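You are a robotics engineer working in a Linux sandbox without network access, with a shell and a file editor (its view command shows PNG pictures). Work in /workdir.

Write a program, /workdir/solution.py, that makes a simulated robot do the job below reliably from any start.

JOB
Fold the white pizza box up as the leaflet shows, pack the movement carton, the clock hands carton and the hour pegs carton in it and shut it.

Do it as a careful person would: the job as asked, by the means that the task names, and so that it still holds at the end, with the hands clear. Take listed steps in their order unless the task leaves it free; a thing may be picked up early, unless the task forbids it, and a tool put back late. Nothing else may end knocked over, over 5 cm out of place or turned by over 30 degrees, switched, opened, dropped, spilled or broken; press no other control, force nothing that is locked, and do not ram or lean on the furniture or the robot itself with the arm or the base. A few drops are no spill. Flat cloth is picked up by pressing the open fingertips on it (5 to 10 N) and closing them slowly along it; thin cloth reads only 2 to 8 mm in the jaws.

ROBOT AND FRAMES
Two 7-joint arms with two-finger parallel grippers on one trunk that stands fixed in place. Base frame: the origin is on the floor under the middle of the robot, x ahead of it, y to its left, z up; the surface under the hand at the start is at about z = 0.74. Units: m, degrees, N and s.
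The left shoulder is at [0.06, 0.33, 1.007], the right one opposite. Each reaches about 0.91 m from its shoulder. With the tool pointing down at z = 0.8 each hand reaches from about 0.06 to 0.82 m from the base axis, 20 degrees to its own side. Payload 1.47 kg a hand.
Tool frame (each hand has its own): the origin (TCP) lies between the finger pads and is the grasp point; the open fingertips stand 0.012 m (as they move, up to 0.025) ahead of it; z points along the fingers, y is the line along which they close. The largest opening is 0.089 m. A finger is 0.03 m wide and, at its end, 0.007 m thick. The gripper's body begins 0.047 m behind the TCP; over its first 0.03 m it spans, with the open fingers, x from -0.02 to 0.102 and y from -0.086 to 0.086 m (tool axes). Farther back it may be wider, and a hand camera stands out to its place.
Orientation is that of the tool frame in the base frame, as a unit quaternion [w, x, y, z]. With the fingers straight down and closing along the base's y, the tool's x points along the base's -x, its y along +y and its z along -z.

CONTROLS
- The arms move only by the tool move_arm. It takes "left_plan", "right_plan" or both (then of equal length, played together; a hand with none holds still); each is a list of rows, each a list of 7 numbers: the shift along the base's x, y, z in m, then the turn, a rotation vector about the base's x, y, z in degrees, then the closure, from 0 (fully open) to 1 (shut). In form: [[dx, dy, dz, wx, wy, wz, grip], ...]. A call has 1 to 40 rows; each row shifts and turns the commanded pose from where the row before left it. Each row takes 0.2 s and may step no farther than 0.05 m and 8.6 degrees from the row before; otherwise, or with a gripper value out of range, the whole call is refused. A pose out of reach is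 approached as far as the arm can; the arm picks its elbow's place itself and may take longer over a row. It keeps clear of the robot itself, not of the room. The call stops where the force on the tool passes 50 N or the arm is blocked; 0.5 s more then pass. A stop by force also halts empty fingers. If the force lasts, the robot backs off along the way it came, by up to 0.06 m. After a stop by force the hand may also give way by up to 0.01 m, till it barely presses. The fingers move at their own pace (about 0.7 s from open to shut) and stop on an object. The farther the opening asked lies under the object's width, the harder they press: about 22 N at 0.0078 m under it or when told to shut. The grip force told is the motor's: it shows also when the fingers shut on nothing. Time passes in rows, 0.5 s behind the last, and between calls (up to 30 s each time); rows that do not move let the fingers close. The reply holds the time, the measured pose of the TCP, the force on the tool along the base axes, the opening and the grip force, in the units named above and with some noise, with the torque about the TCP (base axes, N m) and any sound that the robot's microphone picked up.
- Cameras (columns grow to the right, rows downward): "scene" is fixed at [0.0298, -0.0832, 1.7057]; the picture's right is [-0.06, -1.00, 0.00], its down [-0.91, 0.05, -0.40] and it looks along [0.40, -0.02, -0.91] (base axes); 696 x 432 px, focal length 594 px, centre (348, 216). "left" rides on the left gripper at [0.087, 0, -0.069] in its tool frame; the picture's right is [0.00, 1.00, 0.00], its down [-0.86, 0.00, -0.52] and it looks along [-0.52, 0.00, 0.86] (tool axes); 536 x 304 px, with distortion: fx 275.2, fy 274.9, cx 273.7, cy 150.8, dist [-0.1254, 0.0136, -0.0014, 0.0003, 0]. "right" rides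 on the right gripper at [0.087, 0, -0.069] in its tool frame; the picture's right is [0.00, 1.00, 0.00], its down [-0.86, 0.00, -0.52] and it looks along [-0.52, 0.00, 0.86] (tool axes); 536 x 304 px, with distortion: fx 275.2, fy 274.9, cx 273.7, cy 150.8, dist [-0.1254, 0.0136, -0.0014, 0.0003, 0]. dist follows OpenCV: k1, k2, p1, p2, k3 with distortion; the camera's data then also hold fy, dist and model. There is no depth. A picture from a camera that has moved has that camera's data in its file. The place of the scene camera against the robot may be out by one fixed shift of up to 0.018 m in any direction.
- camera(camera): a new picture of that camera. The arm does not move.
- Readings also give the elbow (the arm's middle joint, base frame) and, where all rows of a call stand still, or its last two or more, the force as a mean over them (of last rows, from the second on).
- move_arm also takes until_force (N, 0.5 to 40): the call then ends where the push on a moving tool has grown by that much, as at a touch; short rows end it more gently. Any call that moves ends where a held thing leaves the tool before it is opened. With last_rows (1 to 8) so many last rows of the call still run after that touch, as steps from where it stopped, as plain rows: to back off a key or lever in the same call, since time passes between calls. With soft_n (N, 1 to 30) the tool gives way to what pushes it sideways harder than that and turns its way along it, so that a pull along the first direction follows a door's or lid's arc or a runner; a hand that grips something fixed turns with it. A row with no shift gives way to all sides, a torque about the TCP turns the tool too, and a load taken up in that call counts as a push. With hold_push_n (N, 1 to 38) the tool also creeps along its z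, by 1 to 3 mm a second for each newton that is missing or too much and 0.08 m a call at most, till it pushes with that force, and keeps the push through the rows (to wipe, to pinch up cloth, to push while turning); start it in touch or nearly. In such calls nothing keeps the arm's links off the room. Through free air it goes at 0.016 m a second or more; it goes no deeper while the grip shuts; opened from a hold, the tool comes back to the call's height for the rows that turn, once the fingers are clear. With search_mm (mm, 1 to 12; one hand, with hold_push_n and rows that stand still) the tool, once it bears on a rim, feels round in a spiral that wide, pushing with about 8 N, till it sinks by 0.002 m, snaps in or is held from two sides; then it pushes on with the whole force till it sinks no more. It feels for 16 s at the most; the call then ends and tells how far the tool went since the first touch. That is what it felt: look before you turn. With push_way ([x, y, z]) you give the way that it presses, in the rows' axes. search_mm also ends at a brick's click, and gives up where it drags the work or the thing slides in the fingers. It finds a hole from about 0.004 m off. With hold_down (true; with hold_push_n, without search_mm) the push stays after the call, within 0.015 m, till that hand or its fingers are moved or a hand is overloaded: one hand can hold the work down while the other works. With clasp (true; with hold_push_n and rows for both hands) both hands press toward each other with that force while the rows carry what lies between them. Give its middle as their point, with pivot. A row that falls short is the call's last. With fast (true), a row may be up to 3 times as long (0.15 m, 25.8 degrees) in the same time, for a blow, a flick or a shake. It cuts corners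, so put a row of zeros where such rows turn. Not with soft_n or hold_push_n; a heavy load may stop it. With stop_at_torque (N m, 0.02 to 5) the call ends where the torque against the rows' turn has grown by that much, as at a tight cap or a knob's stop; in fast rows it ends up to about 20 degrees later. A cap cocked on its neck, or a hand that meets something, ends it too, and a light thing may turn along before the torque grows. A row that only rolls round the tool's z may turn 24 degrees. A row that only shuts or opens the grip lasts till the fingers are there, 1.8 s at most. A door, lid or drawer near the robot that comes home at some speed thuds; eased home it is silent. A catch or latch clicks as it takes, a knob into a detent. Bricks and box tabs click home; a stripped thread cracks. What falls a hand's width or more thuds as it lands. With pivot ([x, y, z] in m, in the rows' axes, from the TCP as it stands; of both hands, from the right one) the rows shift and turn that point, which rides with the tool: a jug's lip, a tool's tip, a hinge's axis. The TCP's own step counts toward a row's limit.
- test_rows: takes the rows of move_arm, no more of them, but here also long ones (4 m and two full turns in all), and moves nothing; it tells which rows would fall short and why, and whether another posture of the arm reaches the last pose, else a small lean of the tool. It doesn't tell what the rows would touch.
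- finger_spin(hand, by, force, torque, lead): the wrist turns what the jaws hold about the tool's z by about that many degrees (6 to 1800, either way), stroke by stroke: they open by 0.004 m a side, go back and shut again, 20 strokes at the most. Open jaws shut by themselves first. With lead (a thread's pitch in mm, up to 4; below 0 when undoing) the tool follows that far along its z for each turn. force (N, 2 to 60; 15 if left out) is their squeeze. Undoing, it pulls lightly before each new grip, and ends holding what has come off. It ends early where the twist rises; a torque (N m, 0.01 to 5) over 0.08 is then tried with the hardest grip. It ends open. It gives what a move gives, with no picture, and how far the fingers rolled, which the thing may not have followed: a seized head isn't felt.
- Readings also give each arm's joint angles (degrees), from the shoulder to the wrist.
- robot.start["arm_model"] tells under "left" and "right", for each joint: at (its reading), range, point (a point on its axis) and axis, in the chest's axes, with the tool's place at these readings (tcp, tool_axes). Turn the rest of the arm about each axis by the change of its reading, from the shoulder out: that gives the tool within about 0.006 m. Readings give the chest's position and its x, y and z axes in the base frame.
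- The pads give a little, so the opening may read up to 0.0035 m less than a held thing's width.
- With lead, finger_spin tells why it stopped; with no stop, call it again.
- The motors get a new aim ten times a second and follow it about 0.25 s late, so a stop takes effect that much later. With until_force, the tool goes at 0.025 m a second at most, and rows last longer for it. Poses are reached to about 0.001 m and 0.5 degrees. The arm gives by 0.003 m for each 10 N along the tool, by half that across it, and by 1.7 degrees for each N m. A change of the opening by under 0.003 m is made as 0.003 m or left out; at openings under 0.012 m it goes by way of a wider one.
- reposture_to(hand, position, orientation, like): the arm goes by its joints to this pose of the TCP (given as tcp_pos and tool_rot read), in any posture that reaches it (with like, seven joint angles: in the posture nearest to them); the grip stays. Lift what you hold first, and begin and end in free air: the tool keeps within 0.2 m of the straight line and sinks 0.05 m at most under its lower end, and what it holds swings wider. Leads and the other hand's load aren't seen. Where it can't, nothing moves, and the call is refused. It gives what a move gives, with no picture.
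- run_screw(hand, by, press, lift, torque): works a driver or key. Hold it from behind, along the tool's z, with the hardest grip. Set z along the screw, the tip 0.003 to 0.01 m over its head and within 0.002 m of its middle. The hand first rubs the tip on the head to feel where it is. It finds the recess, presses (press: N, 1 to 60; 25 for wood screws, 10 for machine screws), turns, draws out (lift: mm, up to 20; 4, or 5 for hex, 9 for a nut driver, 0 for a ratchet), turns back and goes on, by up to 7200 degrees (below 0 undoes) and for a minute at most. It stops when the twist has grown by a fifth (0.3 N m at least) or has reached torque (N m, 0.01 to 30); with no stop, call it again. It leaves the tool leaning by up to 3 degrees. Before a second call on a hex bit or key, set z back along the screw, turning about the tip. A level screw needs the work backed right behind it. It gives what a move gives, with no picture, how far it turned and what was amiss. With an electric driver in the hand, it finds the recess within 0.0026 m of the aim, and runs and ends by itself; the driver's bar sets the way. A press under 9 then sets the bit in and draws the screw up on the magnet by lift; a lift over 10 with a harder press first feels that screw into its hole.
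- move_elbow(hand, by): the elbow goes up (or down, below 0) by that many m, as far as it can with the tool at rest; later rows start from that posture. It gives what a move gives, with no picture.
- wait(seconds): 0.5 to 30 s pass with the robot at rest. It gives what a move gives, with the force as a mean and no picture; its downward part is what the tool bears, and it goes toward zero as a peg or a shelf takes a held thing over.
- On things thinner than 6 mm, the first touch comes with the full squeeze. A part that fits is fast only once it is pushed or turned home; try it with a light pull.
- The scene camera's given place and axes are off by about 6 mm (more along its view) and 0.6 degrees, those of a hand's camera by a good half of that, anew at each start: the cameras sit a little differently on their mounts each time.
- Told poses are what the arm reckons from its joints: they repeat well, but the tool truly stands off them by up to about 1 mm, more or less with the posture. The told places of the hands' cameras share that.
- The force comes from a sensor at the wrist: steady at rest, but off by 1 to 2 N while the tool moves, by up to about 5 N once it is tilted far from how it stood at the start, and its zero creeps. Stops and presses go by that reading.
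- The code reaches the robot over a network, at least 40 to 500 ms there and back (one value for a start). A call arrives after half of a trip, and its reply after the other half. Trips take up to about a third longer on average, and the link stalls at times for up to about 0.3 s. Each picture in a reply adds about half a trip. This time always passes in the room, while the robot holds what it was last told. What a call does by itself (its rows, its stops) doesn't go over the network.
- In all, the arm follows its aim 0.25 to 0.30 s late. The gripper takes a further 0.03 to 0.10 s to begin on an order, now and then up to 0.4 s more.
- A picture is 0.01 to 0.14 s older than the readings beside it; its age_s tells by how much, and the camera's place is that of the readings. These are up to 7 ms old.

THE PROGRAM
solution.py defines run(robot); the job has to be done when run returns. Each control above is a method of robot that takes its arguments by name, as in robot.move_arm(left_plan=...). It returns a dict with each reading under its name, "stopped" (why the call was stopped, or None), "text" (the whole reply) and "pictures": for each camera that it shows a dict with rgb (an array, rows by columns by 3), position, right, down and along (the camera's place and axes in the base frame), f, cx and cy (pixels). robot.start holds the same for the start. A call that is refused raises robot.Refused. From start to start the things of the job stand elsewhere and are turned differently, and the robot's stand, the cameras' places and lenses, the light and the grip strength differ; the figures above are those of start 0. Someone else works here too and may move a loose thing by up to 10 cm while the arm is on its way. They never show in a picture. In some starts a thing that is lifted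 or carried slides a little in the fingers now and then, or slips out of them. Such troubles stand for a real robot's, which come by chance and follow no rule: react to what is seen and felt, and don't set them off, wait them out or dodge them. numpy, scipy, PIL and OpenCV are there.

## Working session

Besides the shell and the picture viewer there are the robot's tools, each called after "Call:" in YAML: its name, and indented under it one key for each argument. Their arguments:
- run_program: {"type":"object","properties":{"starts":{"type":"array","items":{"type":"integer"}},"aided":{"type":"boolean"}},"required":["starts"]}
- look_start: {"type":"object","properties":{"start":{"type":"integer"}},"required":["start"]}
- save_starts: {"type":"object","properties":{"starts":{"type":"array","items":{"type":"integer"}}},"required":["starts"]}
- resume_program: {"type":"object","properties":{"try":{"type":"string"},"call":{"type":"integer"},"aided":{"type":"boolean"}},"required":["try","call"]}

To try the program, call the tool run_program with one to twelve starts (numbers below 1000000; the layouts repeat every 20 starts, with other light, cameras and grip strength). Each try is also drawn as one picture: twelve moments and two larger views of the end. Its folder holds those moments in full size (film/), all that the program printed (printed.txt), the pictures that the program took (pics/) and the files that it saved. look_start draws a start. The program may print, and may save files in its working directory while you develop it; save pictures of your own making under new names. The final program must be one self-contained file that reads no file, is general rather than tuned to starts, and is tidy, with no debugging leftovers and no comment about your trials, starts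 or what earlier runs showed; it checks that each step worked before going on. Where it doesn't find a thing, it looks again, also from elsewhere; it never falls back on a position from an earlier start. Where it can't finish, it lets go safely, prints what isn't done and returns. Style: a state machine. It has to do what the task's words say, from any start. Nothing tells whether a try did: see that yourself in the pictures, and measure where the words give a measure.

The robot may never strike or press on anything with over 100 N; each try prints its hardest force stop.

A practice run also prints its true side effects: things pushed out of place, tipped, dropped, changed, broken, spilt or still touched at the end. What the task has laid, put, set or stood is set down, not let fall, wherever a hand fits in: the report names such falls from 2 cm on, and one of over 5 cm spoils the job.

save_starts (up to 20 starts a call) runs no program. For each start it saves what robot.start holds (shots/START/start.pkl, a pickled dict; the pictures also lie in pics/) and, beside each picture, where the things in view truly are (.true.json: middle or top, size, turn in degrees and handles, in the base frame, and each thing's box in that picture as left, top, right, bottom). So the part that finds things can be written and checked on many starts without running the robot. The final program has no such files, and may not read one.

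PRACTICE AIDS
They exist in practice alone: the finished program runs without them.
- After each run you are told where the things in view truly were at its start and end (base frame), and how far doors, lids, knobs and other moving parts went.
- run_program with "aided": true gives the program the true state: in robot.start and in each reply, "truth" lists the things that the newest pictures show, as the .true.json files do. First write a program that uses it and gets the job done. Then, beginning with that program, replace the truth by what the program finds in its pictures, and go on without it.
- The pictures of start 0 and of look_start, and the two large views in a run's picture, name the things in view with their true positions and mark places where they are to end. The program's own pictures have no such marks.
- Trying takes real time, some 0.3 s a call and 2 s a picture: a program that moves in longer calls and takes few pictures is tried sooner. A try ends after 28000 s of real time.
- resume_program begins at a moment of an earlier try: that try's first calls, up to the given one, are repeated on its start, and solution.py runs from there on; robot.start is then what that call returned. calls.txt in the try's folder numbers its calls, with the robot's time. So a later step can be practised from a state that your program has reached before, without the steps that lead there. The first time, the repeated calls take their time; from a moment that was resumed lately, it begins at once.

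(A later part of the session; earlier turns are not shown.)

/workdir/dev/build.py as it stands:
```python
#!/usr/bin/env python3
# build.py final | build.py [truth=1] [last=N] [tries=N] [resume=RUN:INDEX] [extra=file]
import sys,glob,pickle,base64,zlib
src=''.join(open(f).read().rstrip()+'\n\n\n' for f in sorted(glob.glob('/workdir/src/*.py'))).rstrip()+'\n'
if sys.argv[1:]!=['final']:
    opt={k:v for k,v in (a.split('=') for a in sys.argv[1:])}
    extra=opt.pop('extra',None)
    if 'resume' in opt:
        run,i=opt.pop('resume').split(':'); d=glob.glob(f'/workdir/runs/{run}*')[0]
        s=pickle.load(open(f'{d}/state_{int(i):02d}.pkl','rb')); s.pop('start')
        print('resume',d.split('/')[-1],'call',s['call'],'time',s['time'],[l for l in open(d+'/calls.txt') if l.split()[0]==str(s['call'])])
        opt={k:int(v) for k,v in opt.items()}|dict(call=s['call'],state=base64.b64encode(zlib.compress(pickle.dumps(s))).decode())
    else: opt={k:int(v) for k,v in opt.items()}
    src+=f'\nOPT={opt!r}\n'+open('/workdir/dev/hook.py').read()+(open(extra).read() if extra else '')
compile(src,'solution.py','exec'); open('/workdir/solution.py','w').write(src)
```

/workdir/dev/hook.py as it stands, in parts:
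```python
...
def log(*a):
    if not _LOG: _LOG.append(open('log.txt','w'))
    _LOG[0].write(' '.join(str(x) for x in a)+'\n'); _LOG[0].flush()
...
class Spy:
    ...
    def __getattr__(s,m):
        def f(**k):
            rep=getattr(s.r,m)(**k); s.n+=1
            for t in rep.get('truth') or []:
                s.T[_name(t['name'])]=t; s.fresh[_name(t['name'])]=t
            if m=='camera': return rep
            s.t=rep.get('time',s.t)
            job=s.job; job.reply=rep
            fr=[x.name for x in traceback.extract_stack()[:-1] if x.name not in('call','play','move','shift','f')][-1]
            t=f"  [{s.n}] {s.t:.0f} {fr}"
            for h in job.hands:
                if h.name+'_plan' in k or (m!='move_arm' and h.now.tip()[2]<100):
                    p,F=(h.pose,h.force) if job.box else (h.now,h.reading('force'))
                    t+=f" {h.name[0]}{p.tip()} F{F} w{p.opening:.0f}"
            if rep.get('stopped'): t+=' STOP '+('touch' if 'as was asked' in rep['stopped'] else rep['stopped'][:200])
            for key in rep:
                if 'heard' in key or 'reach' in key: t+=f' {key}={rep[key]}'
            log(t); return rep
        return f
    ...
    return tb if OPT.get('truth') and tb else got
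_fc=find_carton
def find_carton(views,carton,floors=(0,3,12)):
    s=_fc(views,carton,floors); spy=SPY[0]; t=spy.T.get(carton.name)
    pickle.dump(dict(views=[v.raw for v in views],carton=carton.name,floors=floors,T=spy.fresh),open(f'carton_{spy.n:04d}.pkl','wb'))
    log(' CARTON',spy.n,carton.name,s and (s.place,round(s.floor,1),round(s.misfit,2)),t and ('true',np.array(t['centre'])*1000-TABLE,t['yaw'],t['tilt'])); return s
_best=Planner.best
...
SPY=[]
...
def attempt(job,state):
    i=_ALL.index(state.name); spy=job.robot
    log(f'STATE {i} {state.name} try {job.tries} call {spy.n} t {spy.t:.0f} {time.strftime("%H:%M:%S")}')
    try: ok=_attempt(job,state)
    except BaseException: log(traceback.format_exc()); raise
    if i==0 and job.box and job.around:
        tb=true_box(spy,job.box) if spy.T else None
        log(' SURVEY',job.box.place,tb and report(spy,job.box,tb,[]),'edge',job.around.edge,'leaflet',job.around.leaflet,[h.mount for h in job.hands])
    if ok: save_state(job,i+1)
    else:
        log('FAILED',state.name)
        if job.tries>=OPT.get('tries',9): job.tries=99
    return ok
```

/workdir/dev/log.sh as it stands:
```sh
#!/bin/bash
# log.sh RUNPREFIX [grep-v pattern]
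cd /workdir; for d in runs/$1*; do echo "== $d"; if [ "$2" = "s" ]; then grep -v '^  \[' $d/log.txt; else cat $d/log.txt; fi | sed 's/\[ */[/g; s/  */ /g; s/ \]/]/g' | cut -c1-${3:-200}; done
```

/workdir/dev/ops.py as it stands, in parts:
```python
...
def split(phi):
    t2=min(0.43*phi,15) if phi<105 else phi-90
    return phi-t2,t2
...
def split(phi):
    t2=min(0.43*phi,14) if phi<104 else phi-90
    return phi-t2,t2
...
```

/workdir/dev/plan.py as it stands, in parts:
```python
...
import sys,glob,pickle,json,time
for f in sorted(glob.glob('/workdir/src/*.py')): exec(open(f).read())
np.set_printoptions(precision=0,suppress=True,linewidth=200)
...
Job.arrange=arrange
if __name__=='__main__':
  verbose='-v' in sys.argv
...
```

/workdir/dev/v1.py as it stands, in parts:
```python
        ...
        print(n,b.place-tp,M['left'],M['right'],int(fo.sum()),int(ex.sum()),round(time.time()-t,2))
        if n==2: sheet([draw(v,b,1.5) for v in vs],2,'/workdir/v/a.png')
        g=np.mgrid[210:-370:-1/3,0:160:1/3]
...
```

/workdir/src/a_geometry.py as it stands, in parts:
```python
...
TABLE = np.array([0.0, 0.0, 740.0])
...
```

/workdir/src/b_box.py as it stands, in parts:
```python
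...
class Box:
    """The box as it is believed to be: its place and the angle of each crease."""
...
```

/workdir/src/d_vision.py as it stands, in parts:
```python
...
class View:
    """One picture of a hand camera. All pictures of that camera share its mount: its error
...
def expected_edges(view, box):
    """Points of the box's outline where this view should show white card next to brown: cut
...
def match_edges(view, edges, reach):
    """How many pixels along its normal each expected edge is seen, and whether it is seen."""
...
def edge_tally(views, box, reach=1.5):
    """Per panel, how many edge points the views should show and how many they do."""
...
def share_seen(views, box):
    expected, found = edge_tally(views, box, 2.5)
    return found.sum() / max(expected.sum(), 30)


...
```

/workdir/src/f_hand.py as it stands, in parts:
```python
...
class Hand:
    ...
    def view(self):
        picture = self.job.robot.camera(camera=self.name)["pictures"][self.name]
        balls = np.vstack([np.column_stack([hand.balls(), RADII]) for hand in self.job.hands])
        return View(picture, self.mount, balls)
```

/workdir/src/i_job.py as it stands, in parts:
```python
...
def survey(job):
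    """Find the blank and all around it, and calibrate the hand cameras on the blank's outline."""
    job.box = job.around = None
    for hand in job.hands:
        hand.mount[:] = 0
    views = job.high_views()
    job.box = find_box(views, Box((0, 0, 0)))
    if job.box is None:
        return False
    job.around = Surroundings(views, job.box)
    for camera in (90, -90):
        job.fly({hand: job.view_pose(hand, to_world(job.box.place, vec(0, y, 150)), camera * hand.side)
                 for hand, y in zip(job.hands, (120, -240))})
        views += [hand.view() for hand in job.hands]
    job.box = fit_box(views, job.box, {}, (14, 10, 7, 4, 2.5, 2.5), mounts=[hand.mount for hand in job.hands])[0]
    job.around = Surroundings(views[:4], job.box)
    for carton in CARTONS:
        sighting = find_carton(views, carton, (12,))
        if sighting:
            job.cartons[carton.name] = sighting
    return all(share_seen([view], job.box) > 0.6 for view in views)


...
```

Call:
run_program:
  starts: [0]
  aided: true

```text
start 0: the program ran to its end; ended at 83 s after 34 calls; force stops 0; side effects: none; picture: runs/066_start0/film.png
truly, at the start (base frame, m): white pizza box middle [0.423, -0.136, 0.741], turned -174.0 degrees; movement carton middle [0.559, 0.179, 0.763], turned 100.0 degrees; white pizza box inside top [0.423, -0.138, 0.743], turned -174.0 degrees; clock hands carton middle [0.475, 0.163, 0.76], turned 100.0 degrees; hour pegs carton middle [0.401, 0.15, 0.761], turned 100.0 degrees; box folding leaflet middle [0.672, -0.198, 0.873], turned -84.0 degrees; white pizza box left side middle [0.543, -0.123, 0.741], turned to 0.0 degrees (shut 90.0, open 0.0); white pizza box left back ear middle [0.556, -0.238, 0.741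], turned to 0.0 degrees (shut 90.0, open 0.0); white pizza box back wall middle [0.436, -0.252, 0.741], turned to -0.0 degrees (shut 90.0, open 0.0); white pizza box left front ear middle [0.53, -0.006, 0.741], turned to -0.0 degrees (shut 90.0, open 0.0); order goods board middle [0.48, 0.164, 0.746], turned 100.0 degrees; white pizza box front wall middle [0.41, -0.021, 0.741], turned to -0.0 degrees (shut 90.0, open 0.0); white pizza box left lid wing middle [0.559, -0.353, 0.741], turned to 0.0 degrees (shut 90.0, open 0.0); white pizza box wall top middle [0.407, 0.007, 0.741], turned to -0.0 degrees (shut 90.0, open 0.0); white pizza box lid middle [0.449, -0.362, 0.741], turned to 0.0 degrees (shut 90.0, open 0.0); white pizza box right side middle [0.303, -0.15, 0.741], turned to 0.0 degrees (shut 90.0, open 0.0)
truly, at the end (base frame, m): white pizza box middle [0.423, -0.136, 0.741], turned -174.0 degrees; movement carton middle [0.559, 0.179, 0.763], turned 100.0 degrees; white pizza box inside top [0.423, -0.138, 0.743], turned -174.0 degrees; clock hands carton middle [0.475, 0.163, 0.76], turned 100.0 degrees; hour pegs carton middle [0.401, 0.15, 0.761], turned 100.0 degrees; white pizza box right lid wing middle [0.339, -0.378, 0.741], turned to 0.0 degrees (shut 90.0, open 0.0); white pizza box lid flap middle [0.461, -0.468, 0.741], turned to 0.0 degrees (shut 90.0, open 0.0); green cloth middle [0.482, 0.429, 0.757], its own corners [[0.441, 0.544, 0.741], [0.47, 0.453, 0.74], [0.598, 0.333, 0.741], [0.417, 0.393, 0.741]], 25% lying open; white pizza box lid middle [0.449, -0.362, 0.741], turned to 0.0 degrees (shut 90.0, open 0.0); white pizza box right back ear middle [0.316, -0.265, 0.741], turned to 0.0 degrees (shut 90.0, open 0.0); white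 pizza box back wall middle [0.436, -0.252, 0.741], turned to -0.0 degrees (shut 90.0, open 0.0); white pizza box left lid wing middle [0.559, -0.353, 0.741], turned to 0.0 degrees (shut 90.0, open 0.0); white pizza box left back ear middle [0.556, -0.238, 0.741], turned to 0.0 degrees (shut 90.0, open 0.0); white pizza box right side middle [0.303, -0.15, 0.741], turned to 0.0 degrees (shut 90.0, open 0.0); order goods board middle [0.48, 0.164, 0.746], turned 100.0 degrees
truly, parts that move: white pizza box left side turns from 90 (shut) to 0 (open) degrees: 0 at the start, 0 to 0 on the way, 0 at the end; white pizza box left back ear turns from 90 (shut) to 0 (open) degrees: 0 at the start, 0 to 0 on the way, 0 at the end; white pizza box back wall turns from 90 (shut) to 0 (open) degrees: -0 at the start, -0 to -0 on the way, -0 at the end; white pizza box left front ear turns from 90 (shut) to 0 (open) degrees: -0 at the start, -0 to -0 on the way, -0 at the end; white pizza box front wall turns from 90 (shut) to 0 (open) degrees: -0 at the start, -0 to -0 on the way, -0 at the end; white pizza box left lid wing turns from 90 (shut) to 0 (open) degrees: 0 at the start, 0 to 0 on the way, 0 at the end; white pizza box wall top turns from 90 (shut) to 0 (open) degrees: -0 at the start, -0 to -0 on the way, -0 at the end; white pizza box lid turns from 90 (shut) to 0 (open) degrees: 0 at the start, 0 to 0 on the way, 0 at the end
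Not done: find the things, raise the near side, raise the far side
```

```bash
cd /workdir; dev/log.sh 066
```

```text
== runs/066_start0
STATE 0 find the things try 1 call 0 t 0 01:44:40
 [1] 2 fly l[380. 209.1 309.8] F[-0.1 -0.3 -0.3] w0
 [2] 4 fly r[379.7 -210.7 309.8] F[-0.2 0.6 0.4] w0
 [5] 10 fly l[419. 209.7 310.] F[-0.1 -0.3 -0.1] w0
 [6] 15 fly r[421.1 -210.4 309.7] F[0.1 0. 0.1] w0
 [9] 19 fly l[0.4 119.4 149.5] F[-0.3 -0.3 -0.1] w0
 [10] 22 fly r[-0.7 -240. 149.7] F[0.2 -0.1 -0.2] w0
 [13] 28 fly l[0.3 119.3 150.3] F[-0. -0.4 0.] w0
 [14] 34 fly r[-0.6 -239.8 149.7] F[0.2 0.1 0.1] w0
 CARTON 16 clock hands carton (array([476.1, 163.1, 100.5]), 12, np.float64(0.53)) ('true', array([475., 163., 20.]), 100.0, 0)
 CARTON 16 hour pegs carton (array([402.2, 150.8, 101.]), 12, np.float64(0.46)) ('true', array([401., 150., 21.]), 100.0, 0)
 CARTON 16 movement carton (array([559.6, 178.5, 11.6]), 12, np.float64(0.65)) ('true', array([559., 179., 23.]), 100.0, 0)
 SURVEY [423.5 -134.1 6.5] err 0.6 2.0 0.03 edge 198.0 leaflet [584. -208. 4.5] [array([-2.9, -3. , -1.9, -0.2, 0.1, 0.1, 0.3, -0.4]), array([-3.7, -0.6, -1.2, 0. , -0.3, 0. , -0.3, 0.4])]
FAILED find the things
STATE 0 find the things try 2 call 16 t 34 01:45:23
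 [17] 38 fly l[379.9 210.7 310.1] F[-0.4 -0.2 0.2] w0
 [18] 41 fly r[380.2 -209.9 310.1] F[-0.1 0.3 0.] w0
 [21] 47 fly l[419.3 209.9 309.9] F[-0.2 -0.1 0.2] w0
 [22] 52 fly r[419.6 -209.6 309.8] F[-0.1 0.5 0.] w0
 [25] 57 fly l[-0.3 119.2 149.8] F[-0.2 -0.3 0.] w0
 [26] 60 fly r[0.6 -240. 149.7] F[-0.2 0.1 0.] w0
 [29] 66 fly l[0.1 120.4 150.] F[-0. -0.1 -0.3] w0
 [30] 71 fly r[0.5 -239.7 149.8] F[0.3 0.3 -0.3] w0
 CARTON 32 clock hands carton (array([475.3, 164.4, 100.7]), 12, np.float64(0.47)) ('true', array([475., 163., 20.]), 100.0, 0)
 CARTON 32 hour pegs carton (array([401.8, 150.9, 100.6]), 12, np.float64(0.5)) ('true', array([401., 150., 21.]), 100.0, 0)
 CARTON 32 movement carton (array([559.1, 179. , 12.9]), 12, np.float64(0.53)) ('true', array([559., 179., 23.]), 100.0, 0)
 SURVEY [423.4 -134.1 6.5] err 0.4 2.1 0.05 edge 198.0 leaflet [584. -208. 4.5] [array([-2.5, -2.8, -2.5, -0.2, 0.1, 0.2, 0.3, -0.4]), array([-3.4, -0.3, -1.2, -0. , -0.3, 0.1, -0.3, 0.4])]
FAILED find the things
 [33] 78 fly l[-20.3 640.7 219.8] F[-0. -0.4 -0.1] w0
 [34] 83 fly r[-134.3 -353.1 220.6] F[-0.3 0.2 -0.7] w0
PRINT Not done: find the things, raise the near side, raise the far side
```

```bash
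cd /workdir; python3 - <<'EOF'
def sub(f,a,b):
    s=open(f).read(); assert a in s,(f,a); open(f,'w').write(s.replace(a,b,1))
sub('/workdir/src/i_job.py','return all(share_seen([view], job.box) > 0.6 for view in views)','return all(share_seen(views[k:k + 2], job.box) > 0.6 for k in range(0, len(views), 2))')
sub('/workdir/dev/hook.py','_fc=find_carton','''_fit=fit_box
def fit_box(views,box,*a,**k):
    r=_fit(views,box,*a,**k)
    if k.get('mounts'):
        spy=SPY[0]; pickle.dump(dict(views=[v.raw for v in views],box=(box.place,box.angles),T=spy.T),open(f'survey_{spy.n:04d}.pkl','wb'))
        log(' SEEN',[tuple(int(x.sum()) for x in edge_tally([v],r[0],2.5))[::-1] for v in views])
    return r
_fc=find_carton''')
sub('/workdir/dev/hook.py',"s and (s.place,round(s.floor,1),round(s.misfit,2)),t and ('true',np.array(t['centre'])*1000-TABLE,t['yaw'],t['tilt']))","s and f'{s.place} floor {s.floor:.1f} misfit {s.misfit:.2f}',t and f\"true {np.array(t['centre'])*1000-TABLE} {t['yaw']} {t['tilt']}\")")
sub('/workdir/dev/hook.py',",[h.mount for h in job.hands])",",*[h.mount for h in job.hands])")
sub('/workdir/dev/hook.py',"            log(t); return rep","            if fr!='fly' or 'STOP' in t or 'reach' in t: log(t)\n            return rep")
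EOF
python3 dev/build.py last=7 tries=2
```

```text
(no output)
```

Call:
run_program:
  starts: [0]
  aided: true

```text
start 0: the program ran to its end; ended at 198 s after 100 calls; force stops 2, the hardest at 56 N; side effects: none; picture: runs/067_start0/film.png
truly, at the start (base frame, m): white pizza box middle [0.423, -0.136, 0.741], turned -174.0 degrees; movement carton middle [0.559, 0.179, 0.763], turned 100.0 degrees; white pizza box inside top [0.423, -0.138, 0.743], turned -174.0 degrees; clock hands carton middle [0.475, 0.163, 0.76], turned 100.0 degrees; hour pegs carton middle [0.401, 0.15, 0.761], turned 100.0 degrees; box folding leaflet middle [0.672, -0.198, 0.873], turned -84.0 degrees; white pizza box left side middle [0.543, -0.123, 0.741], turned to 0.0 degrees (shut 90.0, open 0.0); white pizza box left back ear middle [0.556, -0.238, 0.741], turned to 0.0 degrees (shut 90.0, open 0.0); white pizza box back wall middle [0.436, -0.252, 0.741], turned to -0.0 degrees (shut 90.0, open 0.0); white pizza box left front ear middle [0.53, -0.006, 0.741], turned to -0.0 degrees (shut 90.0, open 0.0); order goods board middle [0.48, 0.164, 0.746], turned 100.0 degrees; white pizza box front wall middle [0.41, -0.021, 0.741], turned to -0.0 degrees (shut 90.0, open 0.0); white pizza box left lid wing middle [0.559, -0.353, 0.741], turned to 0.0 degrees (shut 90.0, open 0.0); white pizza box wall top middle [0.407, 0.007, 0.741], turned to -0.0 degrees (shut 90.0, open 0.0); white pizza box lid middle [0.449, -0.362, 0.741], turned to 0.0 degrees (shut 90.0, open 0.0); white pizza box right side middle [0.303, -0.15, 0.741], turned to 0.0 degrees (shut 90.0, open 0.0)
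truly, at the end (base frame, m): white pizza box middle [0.39, -0.153, 0.742], turned -171.0 degrees; movement carton middle [0.559, 0.179, 0.763], turned 100.0 degrees; white pizza box inside top [0.39, -0.155, 0.743], turned -171.0 degrees; clock hands carton middle [0.475, 0.163, 0.76], turned 100.0 degrees; hour pegs carton middle [0.401, 0.15, 0.761], turned 100.0 degrees; white pizza box right lid wing middle [0.314, -0.397, 0.742], turned to 0.0 degrees (shut 90.0, open 0.0); white pizza box lid flap middle [0.44, -0.483, 0.741], turned to 0.0 degrees (shut 90.0, open 0.0); green cloth middle [0.482, 0.429, 0.757], its own corners [[0.441, 0.544, 0.741], [0.47, 0.453, 0.74], [0.598, 0.333, 0.741], [0.417, 0.393, 0.741]], 25% lying open; white pizza box lid middle [0.424, -0.378, 0.741], turned to 0.0 degrees (shut 90.0, open 0.0); white pizza box right back ear middle [0.302, -0.282, 0.765], turned to -17.8 degrees (shut 90.0, open 0.0); white pizza box back wall middle [0.407, -0.268, 0.741], turned to -0.0 degrees (shut 90.0, open 0.0); white pizza box left lid wing middle [0.534, -0.364, 0.742], turned to 0.0 degrees (shut 90.0, open 0.0); white pizza box right side middle [0.293, -0.167, 0.766], turned to 86.4 degrees (shut 90.0, open 0.0); white pizza box left back ear middle [0.527, -0.249, 0.742], turned to 0.0 degrees (shut 90.0, open 0.0); order goods board middle [0.48, 0.164, 0.746], turned 100.0 degrees
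truly, parts that move: white pizza box left side turns from 90 (shut) to 0 (open) degrees: 0 at the start, 0 to 0.2 on the way, 0.2 at the end; white pizza box left back ear turns from 90 (shut) to 0 (open) degrees: 0 at the start, 0 to 0 on the way, 0 at the end; white pizza box back wall turns from 90 (shut) to 0 (open) degrees: -0 at the start, -0 to -0 on the way, -0 at the end; white pizza box left front ear turns from 90 (shut) to 0 (open) degrees: -0 at the start, -0 to -0 on the way, 0 at the end; white pizza box front wall turns from 90 (shut) to 0 (open) degrees: -0 at the start, -0 to -0 on the way, 0 at the end; white pizza box left lid wing turns from 90 (shut) to 0 (open) degrees: 0 at the start, 0 to 0 on the way, 0 at the end; white pizza box wall top turns from 90 (shut) to 0 (open) degrees: -0 at the start, -0 to -0 on the way, -0 at the end; white pizza box lid turns from 90 (shut) to 0 (open) degrees: 0 at the start, 0 to 0 on the way, 0 at the end
raise the near side: the edge slipped off the finger
raise the far side: stopped in row 4 (right hand): the force on the tool passed its limit at 56 N (the readings are from after the stop); the commanded pose is now the measured one
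raise the far side: stopped in row 4 (right hand): the force on the tool passed its limit at 52 N (the readings are from after the stop); the commanded pose is now the measured one
Not done: raise the far side, turn in the near front ear, turn in the far front ear, turn in the near back ear, turn in the far back ear, fold and lock the front wall
```

```bash
cd /workdir; dev/log.sh 067 s
```

```text
== runs/067_start0
STATE 0 find the things try 1 call 0 t 0 01:47:02
 SEEN [(37, 71), (123, 162), (117, 145), (133, 141), (95, 136), (105, 124), (46, 81), (77, 77)]
 CARTON 16 clock hands carton [475.4 164.4 100.6] floor 12.0 misfit 0.48 true [475. 163. 20.] 100.0 0
 CARTON 16 hour pegs carton [402. 150.3 101.] floor 12.0 misfit 0.50 true [401. 150. 21.] 100.0 0
 CARTON 16 movement carton [559.6 178.5 11.6] floor 12.0 misfit 0.64 true [559. 179. 23.] 100.0 0
 SURVEY [423.3 -134.2 6.5] err 0.4 2.0 0.04 edge 198.0 leaflet [584. -208. 4.5] [-2.9 -3. -2. -0.2 0.1 0.1 0.3 -0.4] [-3.6 -0.3 -1.2 -0. -0.3 0. -0.3 0.4]
STATE 1 raise the near side try 1 call 16 t 34 01:47:45
 PLAN margin 24 box [423.3 -134.2 6.5] work right cam-90 lean0@-180 [-69. 0. 23.] hold left cam-60 lean24@30 [40. 0. 3.] 0.2s
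 LOOK 20 seen 0.71 0.6s moved [0.4 -0.3 0.2] err 0.8 1.7 0.18 ns -0/0
 LOOK 25 seen 0.81 0.3s moved [0.5 -0.6 0.] err 0.9 1.3 0.23 ns 1/0
PRINT raise the near side: the edge slipped off the finger
FAILED raise the near side
STATE 1 raise the near side try 2 call 34 t 74 01:48:43
 PLAN margin 24 box [424.2 -135.1 6.7] work right cam-90 lean0@-180 [-69. 0. 23.] hold left cam-60 lean24@30 [40. 0. 3.] 0.2s
 LOOK 38 seen 0.71 0.6s moved [-0. 6.2 0.2] err 0.8 1.8 0.16 ns 1/1
 LOOK 43 seen 0.79 0.3s moved [0.4 -0.7 0.1] err 1.2 1.5 0.28 ns 1/1
 LOOK 55 seen 0.86 0.3s moved [-2.5 -0.7 0.] err -2.1 0.6 0.10 ns 56/53
 LOOK 66 seen 0.78 0.3s moved [0.4 0.1 0.1] err -1.6 0.7 0.21 ns 88/86 nfe 0/-18 nbe 0/-18
STATE 2 raise the far side try 1 call 67 t 130 01:50:16
 PLAN margin 24 box [422.5 -130.2 7.1] -> [383. -160. 8.] work left cam-90 lean0@-180 [69. 0. 23.] hold right cam60 lean24@150 [-40. 0. 3.] 0.7s
 LOOK 70 seen 0.84 0.3s moved [-0.2 3.7 -0.3] err -0.7 1.9 -0.17 fs 93/0 nfe 0/-18 nbe 0/-18
 LOOK 82 seen 0.94 0.6s moved [7.2 9.3 0.8] err 0.2 3.0 0.15 fs -2/0 nfe 0/-18 nbe 0/-18
PRINT raise the far side: stopped in row 4 (right hand): the force on the tool passed its limit at 56 N (the readings are from after the stop); the commanded pose is now the measured one
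FAILED raise the far side
STATE 2 raise the far side try 2 call 88 t 174 01:51:08
 PLAN margin 18 box [390.2 -150.7 8.8] work left cam-90 lean0@-180 [69. 0. 23.] hold right cam60 lean24@150 [-40. 0. 3.] 0.2s
 LOOK 92 seen 0.93 0.6s moved [0.1 0.2 -0.1] err 0.3 2.8 0.13 fs -2/0 nfe 0/-18 nbe 0/-18
PRINT raise the far side: stopped in row 4 (right hand): the force on the tool passed its limit at 52 N (the readings are from after the stop); the commanded pose is now the measured one
FAILED raise the far side
PRINT Not done: raise the far side, turn in the near front ear, turn in the far front ear, turn in the near back ear, turn in the far back ear, fold and lock the front wall
```

```bash
cd /workdir; dev/log.sh 067 | sed -n '7,200p' | grep -v "LOOK\|PLAN" | cut -c1-150
```

```text
 SURVEY [423.3 -134.2 6.5] err 0.4 2.0 0.04 edge 198.0 leaflet [584. -208. 4.5] [-2.9 -3. -2. -0.2 0.1 0.1 0.3 -0.4] [-3.6 -0.3 -1.2 -0. -0.3 0. -0.3 
STATE 1 raise the near side try 1 call 16 t 34 01:47:45
 [21] 49 come_down_on l[65. 14. 65.] F[0.4 -0.1 -0.1] w0
 [22] 52 lower_to l[44.1 2.8 15.9] F[-0.3 -0.5 -0.2] w0
 [23] 54 touch_down l[44.1 2.8 4.8] F[-0.1 -0.6 0.9] w0 STOP touch
 [24] 55 hold l[44. 2.8 3.5] F[1. -0.5 24.4] w0
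 [26] 57 get_under r[-112. 3.3 66.4] F[-0.5 0.4 0.1] w80
 [27] 60 lower_to r[-112.4 3.6 6.6] F[-0.1 -0.1 0.1] w80
 [28] 61 touch_down r[-112.2 3.8 2.7] F[-0.2 0.8 0.3] w80 STOP touch
 [29] 63 get_under r[-106.5 3.4 3.] F[-9.8 1.9 0.4] w82
 [30] 64 get_under r[-103. 4.5 6.3] F[-2. 0.5 3.6] w81
 [31] 66 get_under r[-103.4 -1.7 4.8] F[-12.8 0.9 0.9] w84
 [32] 69 get_under r[-73.7 0.7 31.4] F[-0.7 0.3 -0.4] w80
PRINT raise the near side: the edge slipped off the finger
 [33] 71 back_off r[-74.2 0.6 125.5] F[-0.1 0.5 -0.6] w80
 [34] 74 back_off l[90.6 34.3 124.1] F[-0.2 -0.4 -0.5] w0
FAILED raise the near side
STATE 1 raise the near side try 2 call 34 t 74 01:48:43
 [39] 82 come_down_on l[63.5 13.4 65.] F[0.4 -0.3 0.4] w0
 [40] 85 lower_to l[45. 3.1 15.7] F[-0. -0.4 0.] w0
 [41] 86 touch_down l[45.3 2.7 4.8] F[0.2 -0.6 0.7] w0 STOP touch
 [42] 88 hold l[45.2 3.4 3.4] F[1. -0.8 25.] w0
 [44] 89 get_under r[-112.1 3.6 66.1] F[-0.2 0.5 -0.4] w80
 [45] 92 lower_to r[-112.6 3.4 7.] F[-0.3 -0.1 -0.3] w80
 [46] 94 touch_down r[-112.3 3.4 2.9] F[-0.3 0.4 -0.3] w80 STOP touch
 [47] 96 get_under r[-106.2 3.5 2.1] F[-11.2 1.2 0.5] w83
 [48] 97 get_under r[-106. 3.4 3.9] F[-10.1 0. -0.7] w83
 [49] 99 get_under r[-104.9 -2.3 3.4] F[-11.8 0.6 -1.3] w83
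 [50] 102 get_under r[-97.7 0. 31.] F[-9.1 0.9 -1.2] w82
 [51] 105 lift_flap r[-69.3 0.2 43.] F[-5.3 -0.7 -0.9] w46
 [52] 106 lift_flap l[45.3 3.8 3.8] F[2.2 -0.5 27.6] w0 r[-69.3 0.3 42.9] F[-5.1 -0.5 -1.1] w46
 [53] 107 lift_flap r[-82.9 0.2 88.9] F[-0.1 -0.1 -0.6] w45
 [54] 109 raise_flap r[-151.4 0. 125.2] F[0.3 -0.4 -0.3] w0
 [56] 110 overbend r[-151.3 -0. 74.6] F[-0.3 0.2 -0.6] w0
 [57] 114 lower_to r[-151.1 1. 4.6] F[-0.4 0.8 -0.4] w0
 [58] 117 overbend r[-74.9 -0.9 32.9] F[-2.4 -1.6 2.7] w0
 [59] 118 overbend r[-70.6 -0.8 28.9] F[-4. -2.8 6.4] w0
 [60] 119 overbend r[-67. -0.7 24.1] F[-5.4 -6.8 14.3] w0
 [61] 120 overbend r[-65. -0.6 21.1] F[-3.3 -8.3 17.] w0
 [62] 121 overbend r[-66.5 0.1 22.4] F[-2.7 1.2 5.6] w0
 [63] 126 overbend l[47.8 4.2 3.8] F[2.3 -0.5 27.5] w0 r[-66.5 0.1 22.5] F[-2.8 1.1 6.] w0
 [64] 127 overbend r[-68. -2.1 80.5] F[0.1 0.3 -0.4] w0
 [65] 128 raise_flap r[-151.9 1.1 124.] F[0.3 -0.1 -0.5] w0
 [67] 130 let_go l[93.5 35.7 123.9] F[-0.2 0.1 0.] w0
STATE 2 raise the far side try 1 call 67 t 130 01:50:16
 [71] 142 come_down_on l[-0.3 -40.4 66.2] F[0.2 -0.4 0.3] w81
 [72] 144 lower_to l[0.4 -39.4 14.9] F[0. 0. 0.2] w80
 [73] 146 touch_down l[0.7 -39.9 3.1] F[-0.9 -0.3 1.9] w80 STOP touch
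 [74] 147 slide_box l[0.9 -40.4 3.] F[-0.8 1.5 8.1] w82
 [75] 149 slide_box l[-38.2 -68.5 2.9] F[3.4 1.2 8.7] w82
 [76] 150 slide_box l[0.2 -40. 61.9] F[-0.1 -0.2 -0.1] w80 STOP stopped in row 3 (left hand): the held thing left the tool; the commanded pose is now 
 [77] 150 slide_box l[-0.3 -40.2 93.9] F[-0.2 -0.1 0.] w80
 [83] 165 come_down_on r[-64.3 14.8 65.1] F[-0.3 -0.2 -0.7] w0
 [84] 168 lower_to r[-44.4 2.3 15.7] F[-0.3 0.1 -0.5] w0
 [85] 169 touch_down r[-44.3 2.3 15.4] F[-0.8 0.3 -0.5] w0 STOP touch
 [86] 170 hold r[-34.6 5.5 10.7] F[-0.6 0.4 1.2] w0 STOP stopped in row 4 (right hand): the force on the tool passed its limit at 56 N (the readings a
PRINT raise the far side: stopped in row 4 (right hand): the force on the tool passed its limit at 56 N (the readings are from after the stop); the co
 [87] 171 back_off l[103.2 -13.5 125.3] F[-0. -0.2 0.2] w80
 [88] 174 back_off r[-75.8 23.4 124.7] F[-0.4 0.2 -0.4] w0
FAILED raise the far side
STATE 2 raise the far side try 2 call 88 t 174 01:51:08
 [93] 181 come_down_on r[-63.9 14.8 65.4] F[-0.3 0.3 -0.7] w0
 [94] 184 lower_to r[-44.9 3.1 15.9] F[-0.4 0.4 0.1] w0
 [95] 185 touch_down r[-44.8 2.7 15.1] F[-0.8 0. 0.4] w0 STOP touch
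 [96] 186 hold r[-37.3 6.3 10.2] F[-0.8 -0.3 4.6] w0 STOP stopped in row 4 (right hand): the force on the tool passed its limit at 52 N (the readings 
PRINT raise the far side: stopped in row 4 (right hand): the force on the tool passed its limit at 52 N (the readings are from after the stop); the co
 [97] 187 back_off l[112.1 -3.4 125.2] F[-0.2 -0.1 0.1] w80
 [98] 190 back_off r[-76. 25.1 126.1] F[-0.4 -0.1 -0.1] w0
FAILED raise the far side
PRINT Not done: raise the far side, turn in the near front ear, turn in the far front ear, turn in the near back ear, turn in the far back ear, fold a
```

View /workdir/runs/067_start0/film.png

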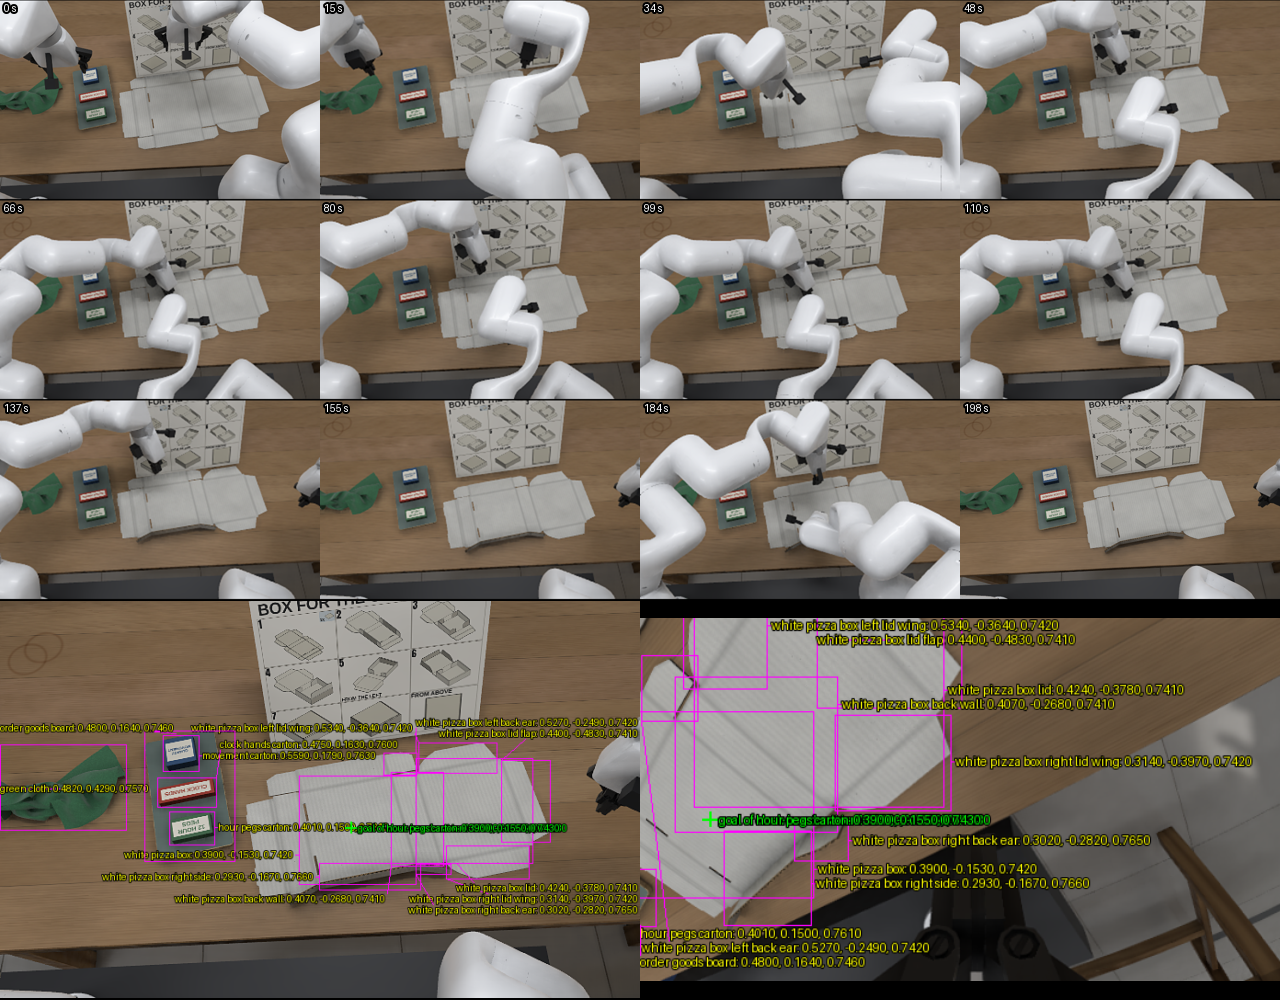

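```bash
cd /workdir; cat > dev/v2.py <<'EOF'
import sys,glob,pickle,time
for f in sorted(glob.glob('/workdir/src/*.py')): exec(open(f).read())
np.set_printoptions(precision=1,suppress=True,linewidth=200)
def views_of(d):
    out=[]
    for p,m,b in d['views']:
        p=dict(p); p['rgb']=cv2.imdecode(p['rgb'],1); out.append(View(p,m,b))
    return out
def load(run,n,kind='look'):
    d=pickle.load(open(glob.glob(f'/workdir/runs/{run}*/{kind}_{n:04d}.pkl')[0],'rb')); return d,views_of(d)
def draw(view,box,sc=1.5,lines=False):
    im=cv2.resize((view.rgb*(0.55+0.45*view.clear[...,None]))[...,::-1].clip(0,255).astype(np.uint8),None,fx=sc,fy=sc,interpolation=cv2.INTER_CUBIC)
    if box is None: return im
    e=expected_edges(view,box); o,s=match_edges(view,e,2.5)
    for p,k in zip(e.pixels,s): cv2.circle(im,tuple(np.round(((p+.5)*sc-.5)*4).astype(int)),5,(0,255,0) if k else (0,0,255),-1,cv2.LINE_AA,2)
    return im
def sheet(ims,cols,f='/workdir/v/a.png'):
    H=max(a.shape[0] for a in ims); W=max(a.shape[1] for a in ims); S=np.zeros(((len(ims)+cols-1)//cols*H,cols*W,3),np.uint8)
    for i,a in enumerate(ims): S[i//cols*H:i//cols*H+a.shape[0],i%cols*W:i%cols*W+a.shape[1]]=a
    cv2.imwrite(f,S)
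if __name__=='__main__':
    ims=[]
    for a in sys.argv[1:]:
        run,n,*w=a.split(':'); d,vs=load(run,int(n)); w=w[0] if w else 'got'
        for v in vs:
            im=draw(v,Box(*d[w]) if d.get(w) else None); cv2.putText(im,a,(4,14),0,0.5,(0,255,255),1); ims.append(im)
    sheet(ims,2)
EOF
python3 dev/v2.py 067:70 067:70:true 067:66 067:66:true 067:82
```

```text
(no output)
```

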